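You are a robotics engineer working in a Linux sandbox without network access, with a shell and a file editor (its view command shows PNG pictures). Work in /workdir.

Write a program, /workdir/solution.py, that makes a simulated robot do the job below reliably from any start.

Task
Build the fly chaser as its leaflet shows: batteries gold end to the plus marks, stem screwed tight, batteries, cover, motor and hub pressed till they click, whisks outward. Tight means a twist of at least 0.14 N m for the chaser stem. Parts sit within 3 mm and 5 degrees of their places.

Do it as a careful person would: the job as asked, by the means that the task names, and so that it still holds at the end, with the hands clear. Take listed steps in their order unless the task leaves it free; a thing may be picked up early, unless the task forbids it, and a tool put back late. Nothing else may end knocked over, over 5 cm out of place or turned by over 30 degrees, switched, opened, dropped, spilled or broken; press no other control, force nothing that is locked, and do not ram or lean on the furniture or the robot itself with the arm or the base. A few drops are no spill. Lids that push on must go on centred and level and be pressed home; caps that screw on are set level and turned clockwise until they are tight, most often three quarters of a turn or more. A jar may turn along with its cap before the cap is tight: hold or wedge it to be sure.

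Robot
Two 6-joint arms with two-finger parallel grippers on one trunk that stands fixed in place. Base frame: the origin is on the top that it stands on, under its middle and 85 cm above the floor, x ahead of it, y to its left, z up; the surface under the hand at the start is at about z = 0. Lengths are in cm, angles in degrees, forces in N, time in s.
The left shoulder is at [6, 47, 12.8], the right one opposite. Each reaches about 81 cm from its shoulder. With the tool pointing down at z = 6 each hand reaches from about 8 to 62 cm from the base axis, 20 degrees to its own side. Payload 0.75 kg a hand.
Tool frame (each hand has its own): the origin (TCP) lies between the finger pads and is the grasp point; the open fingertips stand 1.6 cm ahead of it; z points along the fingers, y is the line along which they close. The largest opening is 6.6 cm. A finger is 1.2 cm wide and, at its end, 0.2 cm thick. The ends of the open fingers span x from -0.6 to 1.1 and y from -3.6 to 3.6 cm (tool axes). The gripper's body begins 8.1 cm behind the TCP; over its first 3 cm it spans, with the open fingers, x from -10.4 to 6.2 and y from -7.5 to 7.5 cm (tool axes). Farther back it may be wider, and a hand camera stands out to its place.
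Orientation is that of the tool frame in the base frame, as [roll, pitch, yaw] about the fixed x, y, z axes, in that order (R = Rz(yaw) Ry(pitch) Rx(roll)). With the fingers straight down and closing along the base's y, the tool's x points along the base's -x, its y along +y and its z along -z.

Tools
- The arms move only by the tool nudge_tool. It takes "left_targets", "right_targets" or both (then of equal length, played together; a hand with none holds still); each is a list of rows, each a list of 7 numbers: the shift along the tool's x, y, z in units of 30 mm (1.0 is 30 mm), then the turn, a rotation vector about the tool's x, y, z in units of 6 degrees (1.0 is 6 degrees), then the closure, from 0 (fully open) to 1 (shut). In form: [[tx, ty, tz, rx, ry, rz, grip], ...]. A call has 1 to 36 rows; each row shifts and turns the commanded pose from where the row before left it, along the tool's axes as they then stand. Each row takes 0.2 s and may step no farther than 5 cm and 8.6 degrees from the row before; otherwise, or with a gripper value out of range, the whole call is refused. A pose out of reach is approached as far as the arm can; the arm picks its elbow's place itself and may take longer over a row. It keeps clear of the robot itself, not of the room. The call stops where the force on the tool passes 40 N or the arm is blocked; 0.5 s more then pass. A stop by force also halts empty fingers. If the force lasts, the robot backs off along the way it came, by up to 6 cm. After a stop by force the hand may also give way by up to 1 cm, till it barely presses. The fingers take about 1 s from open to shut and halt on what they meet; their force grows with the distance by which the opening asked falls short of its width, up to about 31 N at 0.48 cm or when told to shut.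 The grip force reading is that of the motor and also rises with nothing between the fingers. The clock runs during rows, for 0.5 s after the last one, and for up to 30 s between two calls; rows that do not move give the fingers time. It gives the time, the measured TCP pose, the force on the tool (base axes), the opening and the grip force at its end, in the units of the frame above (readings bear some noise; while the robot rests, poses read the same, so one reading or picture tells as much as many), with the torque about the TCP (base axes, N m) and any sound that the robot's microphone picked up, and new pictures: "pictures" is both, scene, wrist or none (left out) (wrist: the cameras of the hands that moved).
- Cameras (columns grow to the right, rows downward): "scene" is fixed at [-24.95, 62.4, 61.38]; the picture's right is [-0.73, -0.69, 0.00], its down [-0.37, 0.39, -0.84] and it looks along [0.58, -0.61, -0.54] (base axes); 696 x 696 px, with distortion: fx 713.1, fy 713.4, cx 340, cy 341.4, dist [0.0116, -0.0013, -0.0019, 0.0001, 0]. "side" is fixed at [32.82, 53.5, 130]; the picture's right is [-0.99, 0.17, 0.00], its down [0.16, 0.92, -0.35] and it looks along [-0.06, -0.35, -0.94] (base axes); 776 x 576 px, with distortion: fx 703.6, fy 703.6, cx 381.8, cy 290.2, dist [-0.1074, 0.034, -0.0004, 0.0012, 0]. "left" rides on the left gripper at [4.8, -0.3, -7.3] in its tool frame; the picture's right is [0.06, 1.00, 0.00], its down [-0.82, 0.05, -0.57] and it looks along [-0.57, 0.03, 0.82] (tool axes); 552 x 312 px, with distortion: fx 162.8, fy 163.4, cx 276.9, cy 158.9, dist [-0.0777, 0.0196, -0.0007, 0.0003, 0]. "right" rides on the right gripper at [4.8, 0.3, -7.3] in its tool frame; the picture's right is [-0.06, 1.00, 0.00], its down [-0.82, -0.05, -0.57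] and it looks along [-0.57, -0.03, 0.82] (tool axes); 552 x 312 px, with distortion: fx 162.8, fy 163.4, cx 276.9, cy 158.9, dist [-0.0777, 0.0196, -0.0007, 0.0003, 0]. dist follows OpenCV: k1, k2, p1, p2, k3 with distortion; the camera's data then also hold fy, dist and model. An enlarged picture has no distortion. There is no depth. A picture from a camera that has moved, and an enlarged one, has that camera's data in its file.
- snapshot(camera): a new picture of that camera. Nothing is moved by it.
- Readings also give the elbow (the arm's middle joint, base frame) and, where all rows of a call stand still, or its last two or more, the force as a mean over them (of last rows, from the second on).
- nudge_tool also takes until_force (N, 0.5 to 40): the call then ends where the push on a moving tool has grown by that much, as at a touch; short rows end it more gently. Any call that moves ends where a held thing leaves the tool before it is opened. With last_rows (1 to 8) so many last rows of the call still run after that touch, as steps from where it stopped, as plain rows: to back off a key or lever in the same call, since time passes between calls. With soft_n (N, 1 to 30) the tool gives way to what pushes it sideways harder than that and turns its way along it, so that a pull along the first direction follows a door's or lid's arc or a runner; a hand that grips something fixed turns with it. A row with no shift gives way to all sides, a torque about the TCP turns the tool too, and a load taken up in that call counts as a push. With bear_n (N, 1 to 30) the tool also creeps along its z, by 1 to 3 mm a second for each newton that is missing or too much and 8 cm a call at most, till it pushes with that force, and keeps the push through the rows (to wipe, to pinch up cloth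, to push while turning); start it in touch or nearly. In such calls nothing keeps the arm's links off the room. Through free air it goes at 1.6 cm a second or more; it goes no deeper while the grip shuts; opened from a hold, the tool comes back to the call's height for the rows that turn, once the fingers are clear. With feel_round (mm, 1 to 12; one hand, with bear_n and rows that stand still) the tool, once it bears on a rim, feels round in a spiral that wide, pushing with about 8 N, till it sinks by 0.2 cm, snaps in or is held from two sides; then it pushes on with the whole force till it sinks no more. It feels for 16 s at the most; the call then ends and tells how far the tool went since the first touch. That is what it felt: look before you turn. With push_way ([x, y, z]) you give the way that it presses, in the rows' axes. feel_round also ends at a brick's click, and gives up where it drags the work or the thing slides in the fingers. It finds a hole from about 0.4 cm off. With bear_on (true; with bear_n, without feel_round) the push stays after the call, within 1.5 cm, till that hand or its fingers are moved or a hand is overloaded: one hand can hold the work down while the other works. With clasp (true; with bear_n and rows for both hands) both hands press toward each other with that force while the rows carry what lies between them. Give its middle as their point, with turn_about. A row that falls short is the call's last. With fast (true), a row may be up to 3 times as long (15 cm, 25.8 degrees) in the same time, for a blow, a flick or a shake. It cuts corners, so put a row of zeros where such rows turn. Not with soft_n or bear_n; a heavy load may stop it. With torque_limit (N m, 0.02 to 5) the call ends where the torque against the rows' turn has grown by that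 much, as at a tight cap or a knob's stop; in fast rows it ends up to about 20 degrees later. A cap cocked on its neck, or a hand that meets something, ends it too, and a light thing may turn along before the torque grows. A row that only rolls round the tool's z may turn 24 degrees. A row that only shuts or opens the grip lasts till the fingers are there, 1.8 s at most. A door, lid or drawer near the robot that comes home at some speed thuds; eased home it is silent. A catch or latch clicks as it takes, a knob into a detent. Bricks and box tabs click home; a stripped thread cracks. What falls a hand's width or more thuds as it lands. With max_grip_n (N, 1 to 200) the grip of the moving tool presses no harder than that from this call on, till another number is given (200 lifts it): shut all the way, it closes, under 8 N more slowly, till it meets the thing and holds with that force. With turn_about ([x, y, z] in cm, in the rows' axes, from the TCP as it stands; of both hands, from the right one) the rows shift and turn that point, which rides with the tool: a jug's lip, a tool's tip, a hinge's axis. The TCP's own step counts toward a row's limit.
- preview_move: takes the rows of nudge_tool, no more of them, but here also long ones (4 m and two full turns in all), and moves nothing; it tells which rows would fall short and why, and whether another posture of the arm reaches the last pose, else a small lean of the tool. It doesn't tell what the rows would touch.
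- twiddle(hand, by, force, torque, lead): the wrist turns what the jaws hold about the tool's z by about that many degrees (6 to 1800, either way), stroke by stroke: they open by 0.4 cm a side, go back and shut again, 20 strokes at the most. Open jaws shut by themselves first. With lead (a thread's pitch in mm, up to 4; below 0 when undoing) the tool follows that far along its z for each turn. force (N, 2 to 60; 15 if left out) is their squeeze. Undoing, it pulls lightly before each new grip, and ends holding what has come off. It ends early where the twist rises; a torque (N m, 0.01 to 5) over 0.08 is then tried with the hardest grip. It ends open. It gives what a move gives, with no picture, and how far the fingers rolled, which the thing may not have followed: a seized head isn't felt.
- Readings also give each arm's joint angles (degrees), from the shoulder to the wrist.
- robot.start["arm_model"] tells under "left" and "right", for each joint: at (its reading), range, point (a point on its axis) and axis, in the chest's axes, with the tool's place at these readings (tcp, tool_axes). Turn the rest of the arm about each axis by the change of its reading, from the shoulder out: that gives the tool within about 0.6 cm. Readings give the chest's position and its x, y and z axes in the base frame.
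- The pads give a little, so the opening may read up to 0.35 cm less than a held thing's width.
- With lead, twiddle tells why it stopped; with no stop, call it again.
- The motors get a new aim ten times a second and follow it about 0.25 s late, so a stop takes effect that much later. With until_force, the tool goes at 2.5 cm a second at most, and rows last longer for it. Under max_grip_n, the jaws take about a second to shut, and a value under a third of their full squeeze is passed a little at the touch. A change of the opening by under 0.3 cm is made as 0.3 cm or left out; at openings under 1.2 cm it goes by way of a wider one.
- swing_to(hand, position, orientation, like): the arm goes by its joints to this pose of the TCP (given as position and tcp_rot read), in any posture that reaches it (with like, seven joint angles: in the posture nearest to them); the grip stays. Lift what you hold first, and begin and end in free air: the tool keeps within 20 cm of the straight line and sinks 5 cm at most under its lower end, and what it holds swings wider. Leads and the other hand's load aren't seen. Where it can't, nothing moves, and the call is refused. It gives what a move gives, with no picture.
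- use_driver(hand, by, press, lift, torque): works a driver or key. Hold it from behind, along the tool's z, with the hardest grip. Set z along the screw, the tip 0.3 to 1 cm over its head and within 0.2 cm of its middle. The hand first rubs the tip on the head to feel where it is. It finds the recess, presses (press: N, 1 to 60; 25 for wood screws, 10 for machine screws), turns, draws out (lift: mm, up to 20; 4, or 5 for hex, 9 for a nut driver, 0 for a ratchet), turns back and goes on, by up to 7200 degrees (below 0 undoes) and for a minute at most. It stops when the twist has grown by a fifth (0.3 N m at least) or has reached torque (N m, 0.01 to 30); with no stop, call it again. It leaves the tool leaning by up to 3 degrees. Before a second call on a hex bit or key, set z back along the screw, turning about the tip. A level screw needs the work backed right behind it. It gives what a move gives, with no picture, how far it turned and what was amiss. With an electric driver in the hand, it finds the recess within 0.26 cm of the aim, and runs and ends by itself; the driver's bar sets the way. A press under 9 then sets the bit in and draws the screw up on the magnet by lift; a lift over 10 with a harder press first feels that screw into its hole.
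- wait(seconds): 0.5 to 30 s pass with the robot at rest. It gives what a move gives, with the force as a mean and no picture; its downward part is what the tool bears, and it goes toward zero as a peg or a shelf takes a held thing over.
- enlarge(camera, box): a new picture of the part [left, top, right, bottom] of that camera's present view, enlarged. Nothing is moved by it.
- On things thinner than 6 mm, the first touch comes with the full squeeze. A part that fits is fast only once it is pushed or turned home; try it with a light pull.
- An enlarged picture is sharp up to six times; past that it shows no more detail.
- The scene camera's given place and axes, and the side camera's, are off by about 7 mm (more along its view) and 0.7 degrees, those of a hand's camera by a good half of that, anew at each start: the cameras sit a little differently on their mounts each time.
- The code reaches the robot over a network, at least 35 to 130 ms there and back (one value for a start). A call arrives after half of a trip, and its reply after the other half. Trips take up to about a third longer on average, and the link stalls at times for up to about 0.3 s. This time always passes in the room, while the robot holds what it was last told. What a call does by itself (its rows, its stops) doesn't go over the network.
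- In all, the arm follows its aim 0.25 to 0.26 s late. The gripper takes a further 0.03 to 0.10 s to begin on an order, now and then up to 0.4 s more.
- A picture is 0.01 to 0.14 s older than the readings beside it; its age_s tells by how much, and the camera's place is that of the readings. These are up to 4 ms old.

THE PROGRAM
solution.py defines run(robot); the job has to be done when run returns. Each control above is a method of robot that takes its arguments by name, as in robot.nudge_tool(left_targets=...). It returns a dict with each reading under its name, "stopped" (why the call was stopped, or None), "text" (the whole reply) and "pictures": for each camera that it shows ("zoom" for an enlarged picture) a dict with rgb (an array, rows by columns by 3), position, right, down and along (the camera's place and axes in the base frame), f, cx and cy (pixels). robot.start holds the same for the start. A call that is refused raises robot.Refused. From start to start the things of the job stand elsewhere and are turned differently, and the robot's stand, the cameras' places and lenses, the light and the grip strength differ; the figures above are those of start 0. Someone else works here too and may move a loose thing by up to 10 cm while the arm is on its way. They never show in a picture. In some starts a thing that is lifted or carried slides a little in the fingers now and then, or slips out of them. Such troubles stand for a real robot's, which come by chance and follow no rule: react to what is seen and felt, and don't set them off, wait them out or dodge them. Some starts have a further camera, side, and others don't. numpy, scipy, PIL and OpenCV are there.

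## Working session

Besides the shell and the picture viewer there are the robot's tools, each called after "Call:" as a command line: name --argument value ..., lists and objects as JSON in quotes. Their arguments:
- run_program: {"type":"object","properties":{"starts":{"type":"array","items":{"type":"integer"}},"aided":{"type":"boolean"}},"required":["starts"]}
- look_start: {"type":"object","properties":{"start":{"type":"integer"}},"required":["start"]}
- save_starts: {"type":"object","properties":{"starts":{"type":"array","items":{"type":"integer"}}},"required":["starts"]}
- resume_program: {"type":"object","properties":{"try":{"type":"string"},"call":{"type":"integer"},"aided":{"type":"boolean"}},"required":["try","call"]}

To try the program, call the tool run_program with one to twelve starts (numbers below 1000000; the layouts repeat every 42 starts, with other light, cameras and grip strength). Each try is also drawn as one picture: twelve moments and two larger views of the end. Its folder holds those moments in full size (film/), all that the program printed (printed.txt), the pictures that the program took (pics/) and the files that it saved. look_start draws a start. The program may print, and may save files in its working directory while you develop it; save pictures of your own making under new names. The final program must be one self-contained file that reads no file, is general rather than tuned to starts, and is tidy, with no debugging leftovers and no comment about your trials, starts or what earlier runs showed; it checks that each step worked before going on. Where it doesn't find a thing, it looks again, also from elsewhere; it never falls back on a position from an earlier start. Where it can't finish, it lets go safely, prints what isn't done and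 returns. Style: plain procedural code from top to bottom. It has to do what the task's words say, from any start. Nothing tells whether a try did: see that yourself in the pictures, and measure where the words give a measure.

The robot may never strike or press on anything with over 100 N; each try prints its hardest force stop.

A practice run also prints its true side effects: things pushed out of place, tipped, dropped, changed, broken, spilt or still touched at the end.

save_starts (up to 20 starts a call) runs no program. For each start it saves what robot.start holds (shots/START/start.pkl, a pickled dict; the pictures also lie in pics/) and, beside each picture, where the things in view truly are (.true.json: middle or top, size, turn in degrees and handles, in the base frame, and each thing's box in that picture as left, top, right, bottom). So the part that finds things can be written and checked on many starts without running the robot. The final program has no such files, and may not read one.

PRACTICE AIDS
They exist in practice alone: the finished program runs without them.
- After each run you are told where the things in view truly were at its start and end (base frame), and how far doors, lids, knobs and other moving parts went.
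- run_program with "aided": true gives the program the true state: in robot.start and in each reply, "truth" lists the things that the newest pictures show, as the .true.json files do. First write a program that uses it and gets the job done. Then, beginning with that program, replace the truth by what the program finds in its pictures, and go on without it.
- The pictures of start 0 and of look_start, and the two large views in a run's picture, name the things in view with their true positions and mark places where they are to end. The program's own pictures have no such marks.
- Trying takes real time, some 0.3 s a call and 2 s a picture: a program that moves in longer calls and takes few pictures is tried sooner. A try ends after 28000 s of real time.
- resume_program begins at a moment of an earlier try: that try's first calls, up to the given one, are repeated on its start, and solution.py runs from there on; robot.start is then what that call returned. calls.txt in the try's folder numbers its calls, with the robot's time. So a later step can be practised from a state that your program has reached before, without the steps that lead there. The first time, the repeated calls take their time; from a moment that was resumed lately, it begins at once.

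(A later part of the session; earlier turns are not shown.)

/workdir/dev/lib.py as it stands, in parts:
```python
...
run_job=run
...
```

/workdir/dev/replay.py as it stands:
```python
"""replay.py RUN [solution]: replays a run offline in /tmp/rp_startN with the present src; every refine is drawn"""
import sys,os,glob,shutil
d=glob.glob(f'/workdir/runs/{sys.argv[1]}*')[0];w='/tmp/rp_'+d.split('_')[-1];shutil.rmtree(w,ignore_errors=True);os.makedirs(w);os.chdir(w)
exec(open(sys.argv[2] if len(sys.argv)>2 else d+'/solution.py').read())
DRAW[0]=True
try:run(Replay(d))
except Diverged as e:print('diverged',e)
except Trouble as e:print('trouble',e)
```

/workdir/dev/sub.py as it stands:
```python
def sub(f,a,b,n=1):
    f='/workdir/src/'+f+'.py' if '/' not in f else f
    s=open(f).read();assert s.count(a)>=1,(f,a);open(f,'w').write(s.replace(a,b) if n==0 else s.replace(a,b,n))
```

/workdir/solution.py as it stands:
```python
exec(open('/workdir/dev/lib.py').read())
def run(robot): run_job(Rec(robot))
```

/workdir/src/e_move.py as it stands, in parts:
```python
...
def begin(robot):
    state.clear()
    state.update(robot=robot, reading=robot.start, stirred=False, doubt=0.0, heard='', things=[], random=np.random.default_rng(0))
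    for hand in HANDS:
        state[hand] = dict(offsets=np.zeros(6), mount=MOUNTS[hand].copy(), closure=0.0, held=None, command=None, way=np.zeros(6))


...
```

Call:
run_program --starts '[24,31,13,2]' --aided true

```text
start 24: the program crashed; ended at 92 s after 101 calls; force stops 0; side effects: none; picture: runs/044_start24/film.png
truly, at the start (base frame, cm): fly chaser base middle [29.9, 9.8, 2.9], turned 100.0 degrees; pink fly whisk middle [32.2, 27.3, 2.4], turned -90.0 degrees; pink fly whisk middle [38.7, 27.3, 2.4], turned -90.0 degrees; chaser battery middle [33.9, 43.6, 0.7], turned -172.0 degrees; chaser battery middle [21.0, 29.9, 1.5], turned -62.0 degrees; battery cover middle [30.0, -12.3, 2.8], turned -161.0 degrees; chaser stem middle [37.7, -9.0, 7.5], turned 90.0 degrees; motor head middle [40.5, -23.8, 2.5], turned 127.0 degrees; red rotor hub middle [32.8, -24.4, 1.6], turned -137.0 degrees; small parts board middle [32.2, 6.0, 1.6], turned -90.0 degrees; fly chaser leaflet middle [58.0, -4.5, 13.3], turned -90.0 degrees; market dial scale pan middle [55.3, 28.7, 20.3], slid to 0.0 (shut 0.0, open 1.6); market dial scale middle [54.9, 28.6, 8.5], turned -82.0 degrees; order card middle [28.0, -32.0, 0.0], turned -90.0 degrees; cookie can lid middle [26.5, 43.5, 0.2], turned 90.0 degrees; label printer print button middle [51.0, 44.5, 7.8], slid to -0.0 (shut 0.0, open 0.2)
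truly, at the end (base frame, cm): fly chaser base middle [29.9, 9.8, 2.9], turned 100.0 degrees; pink fly whisk middle [32.2, 27.3, 2.4], turned -90.0 degrees; pink fly whisk middle [38.7, 27.3, 2.4], turned -90.0 degrees; chaser battery middle [33.9, 43.6, 0.7], turned -172.0 degrees; chaser battery middle [21.0, 29.9, 1.5], turned -62.0 degrees; battery cover middle [30.0, -12.3, 2.8], turned -161.0 degrees; chaser stem middle [37.7, -9.0, 7.5], turned 90.0 degrees; motor head middle [40.5, -23.8, 2.5], turned 127.0 degrees; red rotor hub middle [32.8, -24.4, 1.6], turned -137.0 degrees; small parts board middle [32.2, 6.0, 1.6], turned -90.0 degrees; order card middle [28.0, -32.0, 0.0], turned -90.0 degrees; wafer rolls bag middle [31.9, -48.9, 1.3]; cookie can lid middle [26.5, 43.5, 0.2], turned 90.0 degrees; impulse bag sealer press arm middle [55.0, -41.4, 13.2], turned to -24.0 degrees (shut -24.0, open 0.0); market dial scale pan middle [55.3, 28.7, 20.3], slid to 0.0 (shut 0.0, open 1.6); market dial scale middle [54.9, 28.6, 8.5], turned -82.0 degrees
truly, parts that move: market dial scale pan slides from 0 (shut) to 16 (open) mm: 0 at the start, 0 to 0 on the way, 0 at the end; label printer print button slides from 0 (shut) to 2 (open) mm: -0 at the start, -0 to -0 on the way, -0 at the end; impulse bag sealer press arm turns from -24 (shut) to 0 (open) degrees: -24 at the start, -24 to -24 on the way, -24 at the end; impulse bag sealer film dial turns from 0 (shut) to 90 (open) degrees: 0 at the start, 0 to 0 on the way, 0 at the end
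Traceback (most recent call last):
  File "solution.py", line 2, in run
    def run(robot): run_job(Rec(robot))
                    ~~~~~~~^^^^^^^^^^^^
  File "/workdir/src/k_job.py", line 133, in run
    take_stock()
    ~~~~~~~~~~^^
  File "/workdir/src/k_job.py", line 28, in take_stock
    find_missing(views, False)
    ~~~~~~~~~~~~^^^^^^^^^^^^^^
  File "/workdir/src/k_job.py", line 14, in find_missing
    found = list(islice(candidates(views, name, any_way), 1 + len(state['empty'])))
                                                                  ~~~~~^^^^^^^^^
KeyError: 'empty'

start 31: the program crashed; ended at 88 s after 104 calls; force stops 0; side effects: none; picture: runs/044_start31/film.png
truly, at the start (base frame, cm): fly chaser base middle [33.4, 6.6, 2.9], turned 139.0 degrees; pink fly whisk middle [32.2, 27.3, 2.4], turned -90.0 degrees; pink fly whisk middle [42.8, 25.4, 0.8], turned 106.0 degrees; chaser battery middle [24.5, 35.8, 1.5], turned 108.0 degrees; chaser battery middle [26.8, 25.7, 1.5], turned -4.0 degrees; battery cover middle [29.8, -8.2, 2.8], turned -117.0 degrees; chaser stem middle [37.7, -9.0, 7.5], turned 90.0 degrees; motor head middle [42.4, -20.5, 2.4], turned 131.0 degrees; red rotor hub middle [31.5, -21.2, 1.6], turned -19.0 degrees; market dial scale pan middle [58.5, 29.9, 20.3], slid to 0.0 (shut 0.0, open 1.6); small parts board middle [32.2, 6.0, 1.6], turned -90.0 degrees; fly chaser leaflet middle [58.0, -4.2, 13.3], turned -91.0 degrees; market dial scale middle [58.2, 30.0, 8.5], turned -96.0 degrees; label printer print button middle [51.0, 44.5, 7.8], slid to -0.0 (shut 0.0, open 0.2); cookie can lid middle [26.5, 43.5, 0.2], turned 90.0 degrees; order card middle [28.0, -32.0, 0.0], turned -90.0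 degrees
truly, at the end (base frame, cm): fly chaser base middle [33.4, 6.6, 2.9], turned 139.0 degrees; pink fly whisk middle [32.2, 27.3, 2.4], turned -90.0 degrees; pink fly whisk middle [42.8, 25.4, 0.8], turned 106.0 degrees; chaser battery middle [24.5, 35.8, 1.5], turned 108.0 degrees; chaser battery middle [26.8, 25.7, 1.5], turned -4.0 degrees; battery cover middle [29.8, -8.2, 2.8], turned -117.0 degrees; chaser stem middle [37.7, -9.0, 7.5], turned 90.0 degrees; motor head middle [42.4, -20.5, 2.4], turned 131.0 degrees; red rotor hub middle [31.5, -21.2, 1.6], turned -19.0 degrees; small parts board middle [32.2, 6.0, 1.6], turned -90.0 degrees; order card middle [28.0, -32.0, 0.0], turned -90.0 degrees; wafer rolls bag middle [31.9, -48.9, 1.3]; impulse bag sealer press arm middle [55.0, -41.4, 13.2], turned to -24.0 degrees (shut -24.0, open 0.0); fly chaser leaflet middle [58.0, -4.2, 13.3], turned -91.0 degrees; impulse bag sealer film dial middle [49.9, -59.5, 5.6], turned to 0.0 degrees (shut 0.0, open 90.0); impulse bag sealer middle [50.0, -45.0, 4.3], turned -90.0 degrees
truly, parts that move: market dial scale pan slides from 0 (shut) to 16 (open) mm: 0 at the start, 0 to 0 on the way, 0 at the end; label printer print button slides from 0 (shut) to 2 (open) mm: -0 at the start, -0 to -0 on the way, -0 at the end; impulse bag sealer press arm turns from -24 (shut) to 0 (open) degrees: -24 at the start, -24 to -24 on the way, -24 at the end; label printer roll cover turns from 0 (shut) to 100 (open) degrees: -0 at the start, -0 to -0 on the way, -0 at the end; impulse bag sealer film dial turns from 0 (shut) to 90 (open) degrees: 0 at the start, 0 to 0 on the way, 0 at the end
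Traceback (most recent call last):
  File "solution.py", line 2, in run
    def run(robot): run_job(Rec(robot))
                    ~~~~~~~^^^^^^^^^^^^
  File "/workdir/src/k_job.py", line 133, in run
    take_stock()
    ~~~~~~~~~~^^
  File "/workdir/src/k_job.py", line 28, in take_stock
    find_missing(views, False)
    ~~~~~~~~~~~~^^^^^^^^^^^^^^
  File "/workdir/src/k_job.py", line 14, in find_missing
    found = list(islice(candidates(views, name, any_way), 1 + len(state['empty'])))
                                                                  ~~~~~^^^^^^^^^
KeyError: 'empty'

start 13: the program crashed; ended at 92 s after 102 calls; force stops 0; side effects: none; picture: runs/044_start13/film.png
truly, at the start (base frame, cm): fly chaser base middle [31.3, 5.8, 2.9], turned 44.0 degrees; pink fly whisk middle [32.5, 22.9, 2.4], turned -54.0 degrees; pink fly whisk middle [44.4, 27.4, 0.8], turned -63.0 degrees; chaser battery middle [21.6, 30.1, 1.5], turned 128.0 degrees; chaser battery middle [23.9, 38.7, 1.2], turned -57.0 degrees; battery cover middle [23.1, -8.9, 2.8], turned 28.0 degrees; chaser stem middle [37.7, -9.0, 7.5], turned 90.0 degrees; motor head middle [46.4, -22.7, 1.9], turned -51.0 degrees; red rotor hub middle [32.2, -11.6, 1.6], turned -120.0 degrees; small parts board middle [32.2, 6.0, 1.6], turned -90.0 degrees; market dial scale pan middle [61.2, 28.4, 20.3], slid to 0.0 (shut 0.0, open 1.6); label printer print button middle [51.0, 44.5, 7.8], slid to -0.0 (shut 0.0, open 0.2); cookie can lid middle [26.6, 43.6, 0.2], turned 90.0 degrees; fly chaser leaflet middle [58.0, -4.5, 13.3], turned -90.0 degrees; market dial scale middle [60.9, 28.5, 8.5], turned -93.0 degrees; label printer roll cover middle [58.3, 47.0, 10.4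], turned to -0.0 degrees (shut 0.0, open 100.0)
truly, at the end (base frame, cm): fly chaser base middle [31.3, 5.8, 2.9], turned 44.0 degrees; pink fly whisk middle [32.5, 22.9, 2.4], turned -54.0 degrees; pink fly whisk middle [44.4, 27.4, 0.8], turned -63.0 degrees; chaser battery middle [21.6, 30.1, 1.5], turned 128.0 degrees; chaser battery middle [23.9, 38.7, 1.2], turned -57.0 degrees; battery cover middle [23.1, -8.9, 2.8], turned 28.0 degrees; chaser stem middle [37.7, -9.0, 7.5], turned 90.0 degrees; motor head middle [46.4, -22.7, 1.9], turned -51.0 degrees; red rotor hub middle [32.2, -11.6, 1.6], turned -120.0 degrees; small parts board middle [32.2, 6.0, 1.6], turned -90.0 degrees; order card middle [28.0, -32.0, 0.0], turned -90.0 degrees; wafer rolls bag middle [32.0, -48.9, 1.3]; impulse bag sealer press arm middle [55.0, -41.4, 13.2], turned to -24.0 degrees (shut -24.0, open 0.0); market dial scale pan middle [61.2, 28.4, 20.3], slid to 0.0 (shut 0.0, open 1.6); fly chaser leaflet middle [58.0, -4.5, 13.3], turned -90.0 degrees; cookie can lid middle [26.6, 43.6, 0.2], turned 90.0 degrees
truly, parts that move: market dial scale pan slides from 0 (shut) to 16 (open) mm: 0 at the start, 0 to 0 on the way, 0 at the end; label printer print button slides from 0 (shut) to 2 (open) mm: -0 at the start, -0 to -0 on the way, -0 at the end; label printer roll cover turns from 0 (shut) to 100 (open) degrees: -0 at the start, -0 to -0 on the way, -0 at the end; impulse bag sealer press arm turns from -24 (shut) to 0 (open) degrees: -24 at the start, -24 to -24 on the way, -24 at the end; impulse bag sealer film dial turns from 0 (shut) to 90 (open) degrees: 0 at the start, 0 to 0 on the way, 0 at the end
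Traceback (most recent call last):
  File "solution.py", line 2, in run
    def run(robot): run_job(Rec(robot))
                    ~~~~~~~^^^^^^^^^^^^
  File "/workdir/src/k_job.py", line 133, in run
    take_stock()
    ~~~~~~~~~~^^
  File "/workdir/src/k_job.py", line 28, in take_stock
    find_missing(views, False)
    ~~~~~~~~~~~~^^^^^^^^^^^^^^
  File "/workdir/src/k_job.py", line 14, in find_missing
    found = list(islice(candidates(views, name, any_way), 1 + len(state['empty'])))
                                                                  ~~~~~^^^^^^^^^
KeyError: 'empty'

start 2: the program crashed; ended at 93 s after 103 calls; force stops 0; side effects: none; picture: runs/044_start2/film.png
truly, at the start (base frame, cm): fly chaser base middle [25.8, 20.7, 2.9], turned -24.0 degrees; pink fly whisk middle [31.5, 37.4, 2.4], turned -89.0 degrees; pink fly whisk middle [38.0, 37.5, 2.4], turned -89.0 degrees; chaser battery middle [22.8, 46.2, 1.5], turned 43.0 degrees; chaser battery middle [22.0, 39.7, 1.5], turned -120.0 degrees; battery cover middle [26.2, 0.4, 2.8], turned -89.0 degrees; chaser stem middle [37.7, 1.2, 7.5], turned 91.0 degrees; motor head middle [43.6, 10.3, 2.4], turned -117.0 degrees; red rotor hub middle [29.4, -7.0, 1.6], turned 36.0 degrees; impulse bag sealer film dial middle [49.9, -49.5, 5.6], turned to 0.0 degrees (shut 0.0, open 90.0); wafer rolls bag middle [31.9, -38.9, 1.3]; impulse bag sealer press arm middle [55.0, -31.4, 13.2], turned to -24.0 degrees (shut -24.0, open 0.0); impulse bag sealer middle [50.0, -35.0, 4.3], turned -90.0 degrees; ribbon reel middle [47.0, -65.0, 1.1], turned 90.0 degrees; market dial scale pan middle [56.8, 38.8, 20.3], slid to 0.0 (shut 0.0, open 1.6); cookie can lid middle [26.5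, 53.5, 0.2], turned 90.0 degrees
truly, at the end (base frame, cm): fly chaser base middle [25.8, 20.7, 2.9], turned -24.0 degrees; pink fly whisk middle [31.5, 37.4, 2.4], turned -89.0 degrees; pink fly whisk middle [38.0, 37.5, 2.4], turned -89.0 degrees; chaser battery middle [22.8, 46.2, 1.5], turned 43.0 degrees; chaser battery middle [22.0, 39.7, 1.5], turned -120.0 degrees; battery cover middle [26.2, 0.4, 2.8], turned -89.0 degrees; chaser stem middle [37.7, 1.2, 7.5], turned 91.0 degrees; motor head middle [43.6, 10.3, 2.4], turned -117.0 degrees; red rotor hub middle [29.4, -7.0, 1.6], turned 36.0 degrees; small parts board middle [31.9, 16.0, 1.6], turned -89.0 degrees; wafer rolls bag middle [31.9, -38.9, 1.3]; order card middle [28.0, -22.0, 0.0], turned -90.0 degrees; impulse bag sealer press arm middle [55.0, -31.4, 13.2], turned to -24.0 degrees (shut -24.0, open 0.0); impulse bag sealer film dial middle [49.9, -49.5, 5.6], turned to 0.0 degrees (shut 0.0, open 90.0); impulse bag sealer middle [50.0, -35.0, 4.3], turned -90.0 degrees; cookie can lid middle [26.5, 53.5, 0.2], turned 90.0 degrees
truly, parts that move: impulse bag sealer film dial turns from 0 (shut) to 90 (open) degrees: 0 at the start, 0 to 0 on the way, 0 at the end; impulse bag sealer press arm turns from -24 (shut) to 0 (open) degrees: -24 at the start, -24 to -24 on the way, -24 at the end; market dial scale pan slides from 0 (shut) to 16 (open) mm: 0 at the start, 0 to 0 on the way, 0 at the end; label printer print button slides from 0 (shut) to 2 (open) mm: -0 at the start, -0 to -0 on the way, -0 at the end
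Traceback (most recent call last):
  File "solution.py", line 2, in run
    def run(robot): run_job(Rec(robot))
                    ~~~~~~~^^^^^^^^^^^^
  File "/workdir/src/k_job.py", line 133, in run
    take_stock()
    ~~~~~~~~~~^^
  File "/workdir/src/k_job.py", line 28, in take_stock
    find_missing(views, False)
    ~~~~~~~~~~~~^^^^^^^^^^^^^^
  File "/workdir/src/k_job.py", line 14, in find_missing
    found = list(islice(candidates(views, name, any_way), 1 + len(state['empty'])))
                                                                  ~~~~~^^^^^^^^^
KeyError: 'empty'
```

```bash
cd /workdir; for d in runs/044*; do echo $d; grep -E "HOME|TROUBLE|again|chaser" $d/log.txt | cut -c1-200; done
```

```text
runs/044_start13
runs/044_start2
runs/044_start24
runs/044_start31
```

```bash
cd /workdir; python - <<'E'
exec(open('/workdir/dev/sub.py').read())
sub('e_move',"doubt=0.0, heard='', things=[],","doubt=0, heard='', things=[], empty=[],")
E
cat > dev/off.py <<'E'
exec(open('/workdir/dev/lib.py').read())
def run(robot): run_job(robot)
E
time python dev/replay.py 044_start24 /workdir/dev/off.py 2>&1 | tail
```

```text
101 cal 40 [ 2.  5.  1.  3.  2.  2.  5.  5.  2.  2.  4.  3.  2.  5.  3. 15.  3.  3.  3.  3.  3.  4.  3.  3.  4.  4.  1.  2.  3.  2. 56.  7. 15. 15.  2.  2. 23.  7. 15. 16.] [-0.72 -0.29 -0.18  4.34 -0.87  0.39] [-0.95 -0.35  0.6   0.18  2.33  0.49]
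diverged call 102: nudge_tool vs None
real	0m32.275s
user	0m37.391s
sys	0m1.050s
```

Call:
run_program --starts '[24,31,13,2]' --aided true

```text
start 24: the program crashed; ended at 260 s after 251 calls; force stops 2, the hardest at 47 N; side effects: none; picture: runs/045_start24/film.png
truly, at the start (base frame, cm): fly chaser base middle [29.9, 9.8, 2.9], turned 100.0 degrees; pink fly whisk middle [32.2, 27.3, 2.4], turned -90.0 degrees; pink fly whisk middle [38.7, 27.3, 2.4], turned -90.0 degrees; chaser battery middle [33.9, 43.6, 0.7], turned -172.0 degrees; chaser battery middle [21.0, 29.9, 1.5], turned -62.0 degrees; battery cover middle [30.0, -12.3, 2.8], turned -161.0 degrees; chaser stem middle [37.7, -9.0, 7.5], turned 90.0 degrees; motor head middle [40.5, -23.8, 2.5], turned 127.0 degrees; red rotor hub middle [32.8, -24.4, 1.6], turned -137.0 degrees; small parts board middle [32.2, 6.0, 1.6], turned -90.0 degrees; fly chaser leaflet middle [58.0, -4.5, 13.3], turned -90.0 degrees; market dial scale pan middle [55.3, 28.7, 20.3], slid to 0.0 (shut 0.0, open 1.6); market dial scale middle [54.9, 28.6, 8.5], turned -82.0 degrees; order card middle [28.0, -32.0, 0.0], turned -90.0 degrees; cookie can lid middle [26.5, 43.5, 0.2], turned 90.0 degrees; label printer print button middle [51.0, 44.5, 7.8], slid to -0.0 (shut 0.0, open 0.2)
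truly, at the end (base frame, cm): fly chaser base middle [29.9, 9.8, 2.9], turned 100.0 degrees; pink fly whisk middle [32.2, 27.3, 2.4], turned -90.0 degrees; pink fly whisk middle [38.7, 27.3, 2.4], turned -90.0 degrees; chaser battery middle [18.3, 26.2, 0.7], turned 47.0 degrees; chaser battery middle [32.0, 7.1, 4.1], turned 100.0 degrees; battery cover middle [30.0, -12.3, 2.8], turned -161.0 degrees; chaser stem middle [37.7, -9.0, 7.5], turned 90.0 degrees; motor head middle [40.7, -23.4, 2.4], turned 70.0 degrees; red rotor hub middle [32.8, -24.4, 1.6], turned -137.0 degrees; small parts board middle [32.2, 6.0, 1.6], turned -90.0 degrees; order card middle [28.0, -32.0, 0.0], turned -90.0 degrees; fly chaser leaflet middle [58.0, -4.5, 13.3], turned -90.0 degrees; wafer rolls bag middle [31.9, -48.9, 1.3]; impulse bag sealer press arm middle [55.0, -41.4, 13.2], turned to -24.0 degrees (shut -24.0, open 0.0); market dial scale middle [55.3, 28.7, 8.5], turned -83.0 degrees; market dial scale pan middle [55.6, 28.7, 20.3], slid to 0.0 (shut 0.0, open 1.6)
truly, parts that move: market dial scale pan slides from 0 (shut) to 16 (open) mm: 0 at the start, 0 to 7.1 on the way, 0 at the end; label printer print button slides from 0 (shut) to 2 (open) mm: -0 at the start, -0 to -0 on the way, -0 at the end; impulse bag sealer press arm turns from -24 (shut) to 0 (open) degrees: -24 at the start, -24 to -24 on the way, -24 at the end; impulse bag sealer film dial turns from 0 (shut) to 90 (open) degrees: 0 at the start, 0 to 0 on the way, 0 at the end; label printer roll cover turns from 0 (shut) to 100 (open) degrees: -0 at the start, -0 to -0 on the way, -0 at the end
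battery: the robot refused: row 1 steps farther than a row can; nothing moved
Traceback (most recent call last):
  File "solution.py", line 2, in run
    def run(robot): run_job(Rec(robot))
                    ~~~~~~~^^^^^^^^^^^^
  File "/workdir/src/k_job.py", line 136, in run
    mount(name, seat)
    ~~~~~^^^^^^^^^^^^
  File "/workdir/src/k_job.py", line 115, in mount
    advance(part, target, seat)
    ~~~~~~~^^^^^^^^^^^^^^^^^^^^
  File "/workdir/src/k_job.py", line 75, in advance
    return set_in(pass_on([target['T'] @ seat]), target, seat)
  File "/workdir/src/j_seat.py", line 95, in set_in
    measure_held(hand)
    ~~~~~~~~~~~~^^^^^^
  File "/workdir/src/j_hold.py", line 52, in measure_held
    skin = skin_of(body)
  File "/workdir/src/g_find.py", line 117, in skin_of
    return apply(body['T'], body['shape']['skin'][:, :3])
                 ~~~~^^^^^
TypeError: 'NoneType' object is not subscriptable

start 31: the program ran to its end; ended at 1423 s after 1306 calls; force stops 0; side effects: none; picture: runs/045_start31/film.png
truly, at the start (base frame, cm): fly chaser base middle [33.4, 6.6, 2.9], turned 139.0 degrees; pink fly whisk middle [32.2, 27.3, 2.4], turned -90.0 degrees; pink fly whisk middle [42.8, 25.4, 0.8], turned 106.0 degrees; chaser battery middle [24.5, 35.8, 1.5], turned 108.0 degrees; chaser battery middle [26.8, 25.7, 1.5], turned -4.0 degrees; battery cover middle [29.8, -8.2, 2.8], turned -117.0 degrees; chaser stem middle [37.7, -9.0, 7.5], turned 90.0 degrees; motor head middle [42.4, -20.5, 2.4], turned 131.0 degrees; red rotor hub middle [31.5, -21.2, 1.6], turned -19.0 degrees; market dial scale pan middle [58.5, 29.9, 20.3], slid to 0.0 (shut 0.0, open 1.6); small parts board middle [32.2, 6.0, 1.6], turned -90.0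 degrees; fly chaser leaflet middle [58.0, -4.2, 13.3], turned -91.0 degrees; market dial scale middle [58.2, 30.0, 8.5], turned -96.0 degrees; label printer print button middle [51.0, 44.5, 7.8], slid to -0.0 (shut 0.0, open 0.2); cookie can lid middle [26.5, 43.5, 0.2], turned 90.0 degrees; order card middle [28.0, -32.0, 0.0], turned -90.0 degrees
truly, at the end (base frame, cm): fly chaser base middle [33.4, 6.8, 2.9], turned 138.0 degrees; pink fly whisk middle [32.2, 27.4, 2.4], turned -90.0 degrees; pink fly whisk middle [42.8, 25.4, 0.8], turned 105.0 degrees; chaser battery middle [34.6, 3.6, 4.1], turned 138.0 degrees; chaser battery middle [36.7, 6.0, 4.1], turned 139.0 degrees; battery cover middle [35.6, 4.8, 5.0], turned -42.0 degrees; chaser stem middle [30.0, 9.8, 10.1], turned 130.0 degrees; motor head middle [30.1, 9.8, 18.3], turned -131.0 degrees; red rotor hub middle [31.5, -21.1, 1.6], turned -19.0 degrees; cookie can lid middle [26.5, 43.5, 0.2], turned 90.0 degrees; order card middle [28.0, -32.0, 0.0], turned -90.0 degrees; empty cookie can middle [27.0, 54.0, 5.0], turned 90.0 degrees; wafer rolls bag middle [31.9, -48.9, 1.3]; cookie can lid middle [27.0, 65.0, 10.2], turned 90.0 degrees; label printer print button middle [51.0, 44.5, 7.8], slid to -0.0 (shut 0.0, open 0.2); impulse bag sealer press arm middle [55.0, -41.4, 13.2], turned to -24.0 degrees (shut -24.0, open 0.0)
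truly, parts that move: market dial scale pan slides from 0 (shut) to 16 (open) mm: 0 at the start, 0 to 0 on the way, 0 at the end; label printer print button slides from 0 (shut) to 2 (open) mm: -0 at the start, -0 to -0 on the way, -0 at the end; impulse bag sealer press arm turns from -24 (shut) to 0 (open) degrees: -24 at the start, -24 to -24 on the way, -24 at the end; label printer roll cover turns from 0 (shut) to 100 (open) degrees: -0 at the start, -0 to -0 on the way, -0 at the end; impulse bag sealer film dial turns from 0 (shut) to 90 (open) degrees: 0 at the start, 0 to 0 on the way, 0 at the end
cover: no grasp brings the cover to its place
cover: the part cannot be set in place as it is held
cover: the cover has slid in the fingers
hub: no grasp brings the hub to its place
hub: no grasp brings the hub to its place
hub: no grasp brings the hub to its place
hub: no grasp brings the hub to its place
hub: no grasp brings the hub to its place
hub: no grasp brings the hub to its place
hub: no grasp brings the hub to its place
hub: no grasp brings the hub to its place
hub: no grasp brings the hub to its place
hub: no grasp brings the hub to its place
hub: no grasp brings the hub to its place
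hub: no grasp brings the hub to its place
hub: no grasp brings the hub to its place
hub: no grasp brings the hub to its place
hub: no grasp brings the hub to its place
hub: no grasp brings the hub to its place
hub: no grasp brings the hub to its place
hub: the hub is not in sight
hub: no grasp brings the hub to its place
hub: no grasp brings the hub to its place
Giving up: the hub is not home. Not fitted: hub, whisk, whisk.

start 13: the program ran to its end; ended at 1611 s after 1452 calls; force stops 1, the hardest at 50 N; side effects: none; picture: runs/045_start13/film.png
truly, at the start (base frame, cm): fly chaser base middle [31.3, 5.8, 2.9], turned 44.0 degrees; pink fly whisk middle [32.5, 22.9, 2.4], turned -54.0 degrees; pink fly whisk middle [44.4, 27.4, 0.8], turned -63.0 degrees; chaser battery middle [21.6, 30.1, 1.5], turned 128.0 degrees; chaser battery middle [23.9, 38.7, 1.2], turned -57.0 degrees; battery cover middle [23.1, -8.9, 2.8], turned 28.0 degrees; chaser stem middle [37.7, -9.0, 7.5], turned 90.0 degrees; motor head middle [46.4, -22.7, 1.9], turned -51.0 degrees; red rotor hub middle [32.2, -11.6, 1.6], turned -120.0 degrees; small parts board middle [32.2, 6.0, 1.6], turned -90.0 degrees; market dial scale pan middle [61.2, 28.4, 20.3], slid to 0.0 (shut 0.0, open 1.6); label printer print button middle [51.0, 44.5, 7.8], slid to -0.0 (shut 0.0, open 0.2); cookie can lid middle [26.6, 43.6, 0.2], turned 90.0 degrees; fly chaser leaflet middle [58.0, -4.5, 13.3], turned -90.0 degrees; market dial scale middle [60.9, 28.5, 8.5], turned -93.0 degrees; label printer roll cover middle [58.3, 47.0, 10.4], turned to -0.0 degrees (shut 0.0, open 100.0)
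truly, at the end (base frame, cm): fly chaser base middle [31.4, 5.9, 2.9], turned 44.0 degrees; pink fly whisk middle [32.5, 23.0, 2.4], turned -54.0 degrees; pink fly whisk middle [44.4, 27.4, 0.8], turned -63.0 degrees; chaser battery middle [30.3, 2.6, 4.1], turned 44.0 degrees; chaser battery middle [28.1, 4.9, 4.1], turned 45.0 degrees; battery cover middle [29.2, 3.8, 5.0], turned 44.0 degrees; chaser stem middle [34.7, 9.1, 10.1], turned 92.0 degrees; motor head middle [34.8, 9.0, 18.3], turned -5.0 degrees; red rotor hub middle [23.1, -23.8, 1.6], turned 46.0 degrees; cookie can lid middle [26.6, 43.6, 0.2], turned 90.0 degrees; order card middle [28.0, -32.0, 0.0], turned -90.0 degrees; empty cookie can middle [27.0, 54.0, 5.0], turned 90.0 degrees; wafer rolls bag middle [32.0, -48.9, 1.3]; cookie can lid middle [27.0, 65.0, 10.2], turned 90.0 degrees; label printer print button middle [51.0, 44.5, 7.8], slid to -0.0 (shut 0.0, open 0.2); impulse bag sealer press arm middle [55.0, -41.4, 13.2], turned to -24.0 degrees (shut -24.0, open 0.0)
truly, parts that move: market dial scale pan slides from 0 (shut) to 16 (open) mm: 0 at the start, 0 to 0 on the way, 0 at the end; label printer print button slides from 0 (shut) to 2 (open) mm: -0 at the start, -0 to -0 on the way, -0 at the end; label printer roll cover turns from 0 (shut) to 100 (open) degrees: -0 at the start, -0 to -0 on the way, -0 at the end; impulse bag sealer press arm turns from -24 (shut) to 0 (open) degrees: -24 at the start, -24 to -24 on the way, -24 at the end; impulse bag sealer film dial turns from 0 (shut) to 90 (open) degrees: 0 at the start, 0 to 0 on the way, 0 at the end
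hub: no grasp brings the hub to its place
hub: no grasp brings the hub to its place
hub: no grasp brings the hub to its place
hub: no grasp brings the hub to its place
hub: no grasp brings the hub to its place
hub: no grasp brings the hub to its place
hub: no grasp brings the hub to its place
hub: no grasp brings the hub to its place
hub: the place is out of reach
hub: no free way for the right arm
hub: the place is out of reach
hub: the place is out of reach
hub: the place is out of reach
hub: the place is out of reach
hub: the place is out of reach
hub: the left arm was stopped on its way
Giving up: the hub is not home. Not fitted: hub, whisk, whisk.

start 2: the program ran to its end; ended at 1516 s after 1452 calls; force stops 10, the hardest at 51 N; side effects: fly motor is still touched; picture: runs/045_start2/film.png
truly, at the start (base frame, cm): fly chaser base middle [25.8, 20.7, 2.9], turned -24.0 degrees; pink fly whisk middle [31.5, 37.4, 2.4], turned -89.0 degrees; pink fly whisk middle [38.0, 37.5, 2.4], turned -89.0 degrees; chaser battery middle [22.8, 46.2, 1.5], turned 43.0 degrees; chaser battery middle [22.0, 39.7, 1.5], turned -120.0 degrees; battery cover middle [26.2, 0.4, 2.8], turned -89.0 degrees; chaser stem middle [37.7, 1.2, 7.5], turned 91.0 degrees; motor head middle [43.6, 10.3, 2.4], turned -117.0 degrees; red rotor hub middle [29.4, -7.0, 1.6], turned 36.0 degrees; impulse bag sealer film dial middle [49.9, -49.5, 5.6], turned to 0.0 degrees (shut 0.0, open 90.0); wafer rolls bag middle [31.9, -38.9, 1.3]; impulse bag sealer press arm middle [55.0, -31.4, 13.2], turned to -24.0 degrees (shut -24.0, open 0.0); impulse bag sealer middle [50.0, -35.0, 4.3], turned -90.0 degrees; ribbon reel middle [47.0, -65.0, 1.1], turned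 90.0 degrees; market dial scale pan middle [56.8, 38.8, 20.3], slid to 0.0 (shut 0.0, open 1.6); cookie can lid middle [26.5, 53.5, 0.2], turned 90.0 degrees
truly, at the end (base frame, cm): fly chaser base middle [25.1, 4.9, 2.9], turned -141.0 degrees; pink fly whisk middle [30.1, 35.9, 2.4], turned -89.0 degrees; pink fly whisk middle [36.6, 36.0, 2.4], turned -88.0 degrees; chaser battery middle [28.4, 5.6, 4.1], turned -140.0 degrees; chaser battery middle [26.4, 8.1, 4.1], turned -140.0 degrees; battery cover middle [27.4, 6.9, 5.0], turned -140.0 degrees; chaser stem middle [21.5, 2.0, 10.1], turned -148.0 degrees; motor head middle [24.0, 37.5, 29.3], turned 144.0 degrees; red rotor hub middle [28.6, -8.6, 1.6], turned 28.0 degrees; wafer rolls bag middle [31.9, -38.9, 1.3]; cookie can lid middle [26.5, 53.5, 0.2], turned 90.0 degrees; order card middle [28.0, -22.1, 0.0], turned -90.0 degrees; market dial scale pan middle [56.8, 38.8, 20.3], slid to 0.0 (shut 0.0, open 1.6); impulse bag sealer press arm middle [55.0, -31.4, 13.2], turned to -24.0 degrees (shut -24.0, open 0.0); empty cookie can middle [27.0, 64.0, 5.0], turned 90.0 degrees; small parts board middle [30.6, 14.6, 1.6], turned -89.0 degrees
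truly, parts that move: impulse bag sealer film dial turns from 0 (shut) to 90 (open) degrees: 0 at the start, 0 to 0 on the way, 0 at the end; impulse bag sealer press arm turns from -24 (shut) to 0 (open) degrees: -24 at the start, -24 to -24 on the way, -24 at the end; market dial scale pan slides from 0 (shut) to 16 (open) mm: 0 at the start, 0 to 0 on the way, 0 at the end; label printer print button slides from 0 (shut) to 2 (open) mm: -0 at the start, -0 to -0 on the way, -0 at the end
battery: the left hand was stopped
battery: the fingers missed the battery
battery: the left hand was stopped
battery: the left hand was stopped
battery: the left hand was stopped
motor: the motor slipped out of the fingers
motor: the motor slipped out of the fingers
motor: the motor and the stem do not show as they should
motor: the left arm was stopped on its way
motor: the left arm was stopped on its way
motor: the left arm was stopped on its way
motor: the left arm was stopped on its way
motor: the right hand was stopped
motor: the motor is not where it was seen
motor: the motor is not where it was seen
motor: the motor is not in sight
motor: the motor is not in sight
motor: the motor is not in sight
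motor: the motor has slid in the fingers
motor: there is no room to look from
motor: the place is out of reach
motor: the place is out of reach
Giving up: the motor is not home. Not fitted: motor, hub, whisk, whisk.
```

```bash
cd /workdir; for d in runs/045*; do echo $d; grep -E "HOME|TROUBLE|again|chaser" $d/log.txt | cut -c1-200; done
```

```text
runs/045_start13
202 HOME battery [([30.3, 2.5, 4.1], 44.0, 19), ([23.9, 38.7, 1.2], -57.0, 169)]
266 HOME battery [([30.3, 2.5, 4.1], 44.0, 19), ([28.1, 4.8, 4.1], 45.0, 167)]
338 HOME cover [([29.2, 3.7, 5.0], 44.0, 0)]
473 HOME stem [([34.7, 9.1, 10.1], 92.0, 0)]
567 HOME motor [([34.6, 9.3, 18.4], -4.0, 6)]
577 TROUBLE no grasp brings the hub to its place
617 chaser 0.61 [ 0.07 -0.1  -0.   -0.86 -0.42  0.68]
617 again whisk[32. 23.  2.]0.81 whisk[44. 27.  1.]0.81 hub[ 32. -12.   2.]0.74
624 TROUBLE no grasp brings the hub to its place
672 chaser 0.62 [ 0.01 -0.    0.09 -0.22 -0.13 -0.  ]
672 again whisk[32. 23.  2.]0.81 whisk[44. 27.  1.]0.81 hub[ 32. -12.   2.]0.79
679 TROUBLE no grasp brings the hub to its place
722 chaser 0.63 [ 0.09  0.03 -0.13  0.28 -0.11  0.22]
722 again whisk[32. 23.  2.]0.81 whisk[44. 27.  1.]0.81 hub[ 32. -12.   2.]0.74
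729 TROUBLE no grasp brings the hub to its place
773 chaser 0.63 [-0.04 -0.02  0.1  -0.4  -0.09 -0.37]
773 again whisk[32. 23.  2.]0.81 whisk[44. 27.  1.]0.81 hub[ 32. -12.   2.]0.88
780 TROUBLE no grasp brings the hub to its place
820 chaser 0.56 [-0.02  0.01 -0.14  0.51  0.22  0.58]
820 again whisk[32. 23.  2.]0.81 whisk[44. 27.  1.]0.81 hub[ 32. -12.   2.]0.86
827 TROUBLE no grasp brings the hub to its place
867 chaser 0.49 [ 0.07 -0.18  0.06 -0.42 -0.49  0.26]
867 again whisk[32. 23.  2.]0.81 whisk[44. 27.  1.]0.81 hub[ 32. -12.   2.]0.73
874 TROUBLE no grasp brings the hub to its place
922 chaser 0.52 [-0.12  0.11 -0.03 -0.1  -0.38 -1.67]
922 again whisk[32. 23.  2.]0.81 whisk[44. 27.  1.]0.81 hub[ 32. -12.   2.]0.87
929 TROUBLE no grasp brings the hub to its place
969 chaser 0.43 [ 0.49 -0.04 -0.55 10.08  0.37  5.04]
969 again whisk[32. 23.  2.]0.81 whisk[44. 27.  1.]0.81 hub[ 32. -12.   2.]0.75
1050 TROUBLE the place is out of reach
1104 chaser 0.35 [ 0.08 -0.57  0.04 -3.97  3.44 -0.15]
1104 again whisk[32. 23.  2.]0.81 whisk[44. 27.  1.]0.81 hub[ 26. -19.   2.]0.77
1157 TROUBLE no free way for the right arm
1178 chaser 0.0 [ 0.  0.  0.  0. -0.  0.]
1178 again whisk[32. 23.  2.]0.81 whisk[44. 27.  1.]0.81 hub[26. 38. 29.]0.66
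1210 TROUBLE the place is out of reach
1236 chaser 0.38 [ 0.42 -0.18  0.18  2.08  1.45  3.51]
1236 again whisk[32. 23.  2.]0.81 whisk[44. 27.  1.]0.81 hub[ 24. -38.  29.]0.87
1239 TROUBLE the place is out of reach
1285 chaser 0.22 [ 0.73 -0.52 -0.83 -2.95  2.74  0.87]
1285 again whisk[32. 23.  2.]0.81 whisk[44. 27.  1.]0.81 hub[ 34. -22.   2.]0.89
1305 TROUBLE the place is out of reach
1331 chaser 0.3 [ 0.95 -0.91  0.24  1.34  2.63  3.33]
1331 again whisk[32. 23.  2.]0.81 whisk[44. 27.  1.]0.81 hub[ 24. -38.  29.]0.92
1334 TROUBLE the place is out of reach
1358 chaser 0.27 [ 0.22 -0.28  0.08 -0.91  1.77 -2.22]
1358 again whisk[32. 23.  2.]0.81 whisk[44. 27.  1.]0.81 hub[ 24. -38.  29.]0.86
1361 TROUBLE the place is out of reach
1407 chaser 0.29 [ 1.6  -0.84 -0.48 -2.45 -3.18 14.96]
1407 again whisk[32. 23.  2.]0.81 whisk[44. 27.  1.]0.81 hub[ 37. -18.   2.]0.85
1440 TROUBLE the left arm was stopped on its way
runs/045_start2
122 TROUBLE the left hand was stopped
168 chaser 0.71 [-0.05  0.04  0.04 -0.41  0.56 -0.42]
168 again whisk[31. 38.  3.]0.74 whisk[38. 38.  3.]0.86 battery[23. 46.  2.]0.84 battery[22. 40.  2.]0.82 motor[43. 10.  3.]0.73 hub[30. -7.  1.]0.77 cover[26.  1.  3.]0.69 stem[38.  1.  7.]0.54
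189 TROUBLE the fingers missed the battery
237 chaser 0.7 [-0.16  0.15  0.02  0.18 -0.53  0.95]
237 again whisk[31. 38.  3.]0.74 whisk[38. 38.  3.]0.86 battery[23. 46.  2.]0.84 battery[22. 40.  2.]0.77 motor[43. 10.  3.]0.73 hub[30. -7.  1.]0.77 cover[26.  1.  3.]0.69 stem[38.  1.  7.]0.54
257 TROUBLE the left hand was stopped
298 chaser 0.67 [-0.05 -0.03 -0.09 -0.01  0.31 -0.26]
298 again whisk[31. 38.  3.]0.74 whisk[38. 38.  3.]0.86 battery[23. 46.  2.]0.84 battery[21. 40.  2.]0.82 motor[43. 10.  3.]0.73 hub[30. -7.  1.]0.77 cover[26.  1.  3.]0.69 stem[38.  1.  7.]0.54
317 TROUBLE the left hand was stopped
355 chaser 0.65 [ 0.09 -0.03  0.2   0.93 -0.67 -0.61]
355 again whisk[31. 38.  3.]0.74 whisk[38. 38.  3.]0.86 battery[23. 46.  2.]0.84 battery[21. 40.  2.]0.75 motor[43. 10.  3.]0.73 hub[30. -7.  1.]0.77 cover[26.  1.  3.]0.69 stem[38.  1.  7.]0.54
372 TROUBLE the left hand was stopped
414 chaser 0.67 [-0.01  0.05  0.01  0.03  0.23 -0.14]
414 again whisk[31. 38.  3.]0.74 whisk[38. 38.  3.]0.86 battery[23. 46.  2.]0.84 battery[21. 40.  2.]0.83 motor[43. 10.  3.]0.73 hub[30. -7.  1.]0.77 cover[26.  1.  3.]0.69 stem[38.  1.  7.]0.54
496 HOME battery [([22.5, 46.3, 1.5], 43.0, 11), ([22.2, 20.6, 4.1], -23.0, 43)]
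558 HOME battery [([23.5, 23.5, 4.1], -23.0, 8), ([22.2, 20.6, 4.1], -23.0, 43)]
621 HOME cover [([22.9, 22.0, 5.0], -23.0, 0)]
808 HOME stem [([30.0, 19.3, 10.1], -29.0, 0)]
828 TROUBLE the motor slipped out of the fingers
876 chaser 0.67 [ 0.08  0.08  0.08  1.54 -0.35  2.39]
876 again whisk[31. 38.  3.]0.74 whisk[38. 38.  3.]0.86 hub[30. -7.  1.]0.77 motor[43. 11.  3.]0.80
900 TROUBLE the motor slipped out of the fingers
940 chaser 0.65 [ 0.02  0.03  0.   -0.06  0.18 -0.85]
940 again whisk[31. 38.  3.]0.74 whisk[38. 38.  3.]0.86 hub[30. -7.  1.]0.77 motor[46. 19.  2.]0.83
983 TROUBLE the motor and the stem do not show as they should
1041 chaser 0.5 [ 0.78  0.1  -0.79 -4.93  6.04 -4.93]
1041 again whisk[31. 38.  3.]0.74 whisk[38. 38.  3.]0.86 hub[30. -7.  1.]0.77 motor[27.  1.  3.]0.81
1046 TROUBLE the left arm was stopped on its way
1087 chaser 0.31 [  2.06  -2.92   0.14  -5.75  -4.58 -23.05]
1087 again whisk[31. 38.  3.]0.74 whisk[38. 38.  3.]0.86 hub[30. -7.  1.]0.77 motor[27.  1.  3.]0.81
1092 TROUBLE the left arm was stopped on its way
1128 chaser 0.22 [ 0.74  0.24  0.8  -4.58  4.23  0.22]
1128 again whisk[31. 38.  3.]0.74 whisk[38. 38.  3.]0.86 hub[30. -7.  1.]0.77 motor[27.  1.  3.]0.81
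1133 TROUBLE the left arm was stopped on its way
1170 chaser 0.51 [  3.46  -1.51  -0.8    2.68   1.47 -16.67]
1170 again whisk[38. 38.  3.]0.86 hub[30. -7.  1.]0.77 motor[27.  1.  3.]0.81 whisk[38. 39.  2.]0.81
1175 TROUBLE the left arm was stopped on its way
1187 chaser 0.0 [ 0.  0.  0.  0. -0. -0.]
1187 again whisk[38. 38.  3.]0.86 hub[30. -7.  1.]0.77 motor[27.  1.  3.]0.81
1212 TROUBLE the right hand was stopped
1225 chaser 0.0 [ 0.  0.  0.  0. -0. -0.]
1225 again whisk[38. 38.  3.]0.86 hub[30. -7.  1.]0.77 motor[27.  1.  2.]0.62
1234 TROUBLE the motor is not where it was seen
1248 chaser 0.0 [ 0.  0.  0.  0. -0. -0.]
1248 again whisk[38. 38.  3.]0.86 hub[30. -7.  1.]0.77 motor[ 54. -19.   2.]0.61
1255 TROUBLE the motor is not where it was seen
1268 chaser 0.0 [ 0.  0.  0.  0. -0. -0.]
1268 again whisk[38. 38.  3.]0.86 hub[30. -7.  1.]0.77
1268 TROUBLE the motor is not in sight
1281 chaser 0.0 [ 0.  0.  0.  0. -0. -0.]
1281 again whisk[38. 38.  3.]0.86 hub[30. -7.  1.]0.77
1281 TROUBLE the motor is not in sight
1294 chaser 0.0 [ 0.  0.  0.  0. -0. -0.]
1294 again whisk[38. 38.  3.]0.86 hub[30. -7.  1.]0.77
1294 TROUBLE the motor is not in sight
1307 chaser 0.0 [ 0.  0.  0.  0. -0. -0.]
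1307 again whisk[38. 38.  3.]0.86 hub[30. -7.  1.]0.77 motor[26. -7.  3.]0.75
1347 TROUBLE the motor has slid in the fingers
1355 TROUBLE there is no room to look from
1376 chaser 0.0 [ 0.  0.  0.  0. -0. -0.]
1376 again whisk[38. 38.  3.]0.86 motor[ 30. -23.   2.]0.53 hub[29. -8.  2.]0.82
1430 TROUBLE the place is out of reach
1447 chaser 0.0 [ 0.  0.  0.  0. -0. -0.]
1447 again motor[24. 38. 29.]0.66 hub[29. -8.  2.]0.82 whisk[37. 38.  2.]0.72
1450 TROUBLE the place is out of reach
runs/045_start24
165 HOME battery [([33.9, 43.6, 0.7], -172.0, 132), ([32.0, 7.1, 4.1], 100.0, 11)]
182 TROUBLE the robot refused: row 1 steps farther than a row can; nothing moved
224 chaser 0.52 [-0.12 -0.01 -0.14 -0.79 -0.86 -0.6 ]
224 again whisk[39. 27.  3.]0.77 whisk[33. 27.  3.]0.55 battery[34. 43.  1.]0.87 motor[ 40. -24.   3.]0.77 hub[ 32. -25.   2.]0.60 cover[ 30. -13.   3.]0.63 stem[37. -9.  8.]0.54
runs/045_start31
169 HOME battery [([24.5, 35.8, 1.5], 108.0, 11), ([36.8, 5.9, 4.1], 140.0, 10)]
229 HOME battery [([34.7, 3.5, 4.1], 139.0, 11), ([36.8, 5.9, 4.1], 140.0, 10)]
238 TROUBLE no grasp brings the cover to its place
282 chaser 0.68 [-0.09  0.04  0.09  0.56  0.04 -0.16]
282 again whisk[33. 28.  3.]0.70 whisk[43. 26.  1.]0.86 motor[ 43. -20.   2.]0.73 hub[ 32. -21.   2.]0.74 cover[30. -8.  3.]0.74 stem[38. -9.  8.]0.57
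308 TROUBLE the part cannot be set in place as it is held
334 chaser 0.7 [-0.09  0.02  0.03  0.98  1.07  0.39]
334 again whisk[33. 28.  3.]0.70 whisk[43. 26.  1.]0.86 motor[ 43. -20.   2.]0.73 hub[ 32. -21.   2.]0.74 cover[ 23. -38.  28.]0.75 stem[38. -9.  8.]0.57
351 TROUBLE the cover has slid in the fingers
406 chaser 0.68 [ 0.07 -0.01 -0.04 -0.62 -0.86 -0.24]
406 again whisk[33. 28.  3.]0.70 whisk[43. 26.  1.]0.86 motor[ 43. -20.   2.]0.73 hub[ 32. -21.   2.]0.74 cover[28. -7.  3.]0.59 stem[38. -9.  8.]0.57
472 HOME cover [([35.7, 4.7, 5.0], -41.0, 0)]
595 HOME stem [([30.0, 9.8, 10.1], 130.0, 0)]
689 HOME motor [([30.1, 9.8, 18.3], -131.0, 2)]
698 TROUBLE no grasp brings the hub to its place
742 chaser 0.62 [-0.2   0.02  0.21  0.14  1.05 -1.14]
742 again whisk[33. 28.  3.]0.70 whisk[43. 26.  1.]0.86 hub[ 32. -21.   2.]0.80
749 TROUBLE no grasp brings the hub to its place
788 chaser 0.68 [-0.01 -0.01  0.01 -0.3  -0.35  0.01]
788 again whisk[33. 28.  3.]0.70 whisk[43. 26.  1.]0.86 hub[ 32. -21.   2.]0.81
795 TROUBLE no grasp brings the hub to its place
834 chaser 0.64 [-0.07 -0.05  0.05  0.14 -0.18 -0.18]
834 again whisk[33. 28.  3.]0.70 whisk[43. 26.  1.]0.86 hub[ 32. -21.   2.]0.76
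841 TROUBLE no grasp brings the hub to its place
879 chaser 0.63 [ 0.04  0.07 -0.03  0.4  -0.01 -0.23]
879 again whisk[33. 28.  3.]0.70 whisk[43. 26.  1.]0.86 hub[ 32. -21.   2.]0.79
886 TROUBLE no grasp brings the hub to its place
925 chaser 0.57 [ 0.05 -0.07 -0.14 -0.27 -0.06 -1.25]
925 again whisk[33. 28.  3.]0.70 whisk[43. 26.  1.]0.86 hub[ 32. -21.   2.]0.82
932 TROUBLE no grasp brings the hub to its place
974 chaser 0.46 [-0.01  0.04  0.14 -0.19 -0.12 -2.99]
974 again whisk[33. 28.  3.]0.70 whisk[43. 26.  1.]0.86 hub[ 32. -21.   2.]0.79
981 TROUBLE no grasp brings the hub to its place
1022 chaser 0.38 [-0.1  -0.12 -0.22  0.17 -0.04 -4.16]
1022 again whisk[33. 28.  3.]0.70 whisk[43. 26.  1.]0.86 hub[ 32. -21.   2.]0.70
1031 TROUBLE no grasp brings the hub to its place
1071 chaser 0.46 [ 0.12  0.11 -0.34  1.03  1.64  1.93]
1071 again whisk[33. 28.  3.]0.70 whisk[43. 26.  1.]0.86 hub[ 32. -21.   2.]0.79
1079 TROUBLE no grasp brings the hub to its place
1093 chaser 0.0 [ 0.  0.  0. -0. -0. -0.]
1093 again whisk[33. 28.  3.]0.70 whisk[43. 26.  1.]0.86 hub[ 32. -21.   2.]0.77
1100 TROUBLE no grasp brings the hub to its place
1115 chaser 0.19 [ 0.24 -0.34  0.1  -1.16  2.18 -2.14]
1115 again whisk[33. 28.  3.]0.70 whisk[43. 26.  1.]0.86 hub[ 32. -21.   2.]0.84
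1122 TROUBLE no grasp brings the hub to its place
1137 chaser 0.0 [ 0.32  0.1   0.05 -1.77 -3.63  5.32]
1137 again whisk[33. 28.  3.]0.70 whisk[43. 26.  1.]0.86 hub[ 32. -21.   2.]0.78
1144 TROUBLE no grasp brings the hub to its place
1162 chaser 0.29 [ 0.72  0.32  0.29 -3.28 -1.31 23.29]
1162 again whisk[33. 28.  3.]0.70 whisk[43. 26.  1.]0.86 hub[ 32. -21.   2.]0.77
1169 TROUBLE no grasp brings the hub to its place
1184 chaser 0.0 [ 0.27  0.28 -0.23  1.76 -2.03 -2.04]
1184 again whisk[33. 28.  3.]0.70 whisk[43. 26.  1.]0.86 hub[ 32. -21.   2.]0.79
1191 TROUBLE no grasp brings the hub to its place
1206 chaser 0.29 [ 0.14 -0.39  0.07 -6.1  -0.04  0.56]
1206 again whisk[33. 28.  3.]0.70 whisk[43. 26.  1.]0.86 hub[ 32. -21.   2.]0.74
1213 TROUBLE no grasp brings the hub to its place
1225 chaser 0.0 [-0.67 -0.45 -0.14  0.04 -0.25  0.28]
1225 again whisk[33. 28.  3.]0.70 whisk[43. 26.  1.]0.86 hub[ 32. -21.   2.]0.80
1232 TROUBLE no grasp brings the hub to its place
1247 chaser 0.21 [ 0.28 -0.43 -0.4  -0.02 -1.35  0.42]
1247 again whisk[33. 28.  3.]0.70 whisk[43. 26.  1.]0.86 hub[ 32. -21.   2.]0.74
1254 TROUBLE no grasp brings the hub to its place
1265 chaser 0.3 [-1.04  0.81  1.48  0.41  0.15 -0.53]
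1265 again whisk[33. 28.  3.]0.70 whisk[43. 26.  1.]0.86
1265 TROUBLE the hub is not in sight
1278 chaser 0.18 [ 0.14  0.61  0.51 -2.01  1.78 -4.86]
1278 again whisk[33. 28.  3.]0.70 whisk[43. 26.  1.]0.86 hub[ 33. -21.   1.]0.88
1286 TROUBLE no grasp brings the hub to its place
1295 chaser 0.29 [ 0.17  0.03 -0.08  0.15 -0.69  1.7 ]
1295 again whisk[43. 26.  1.]0.86 hub[ 32. -21.   2.]0.76 whisk[33. 33.  2.]0.56
1302 TROUBLE no grasp brings the hub to its place
```

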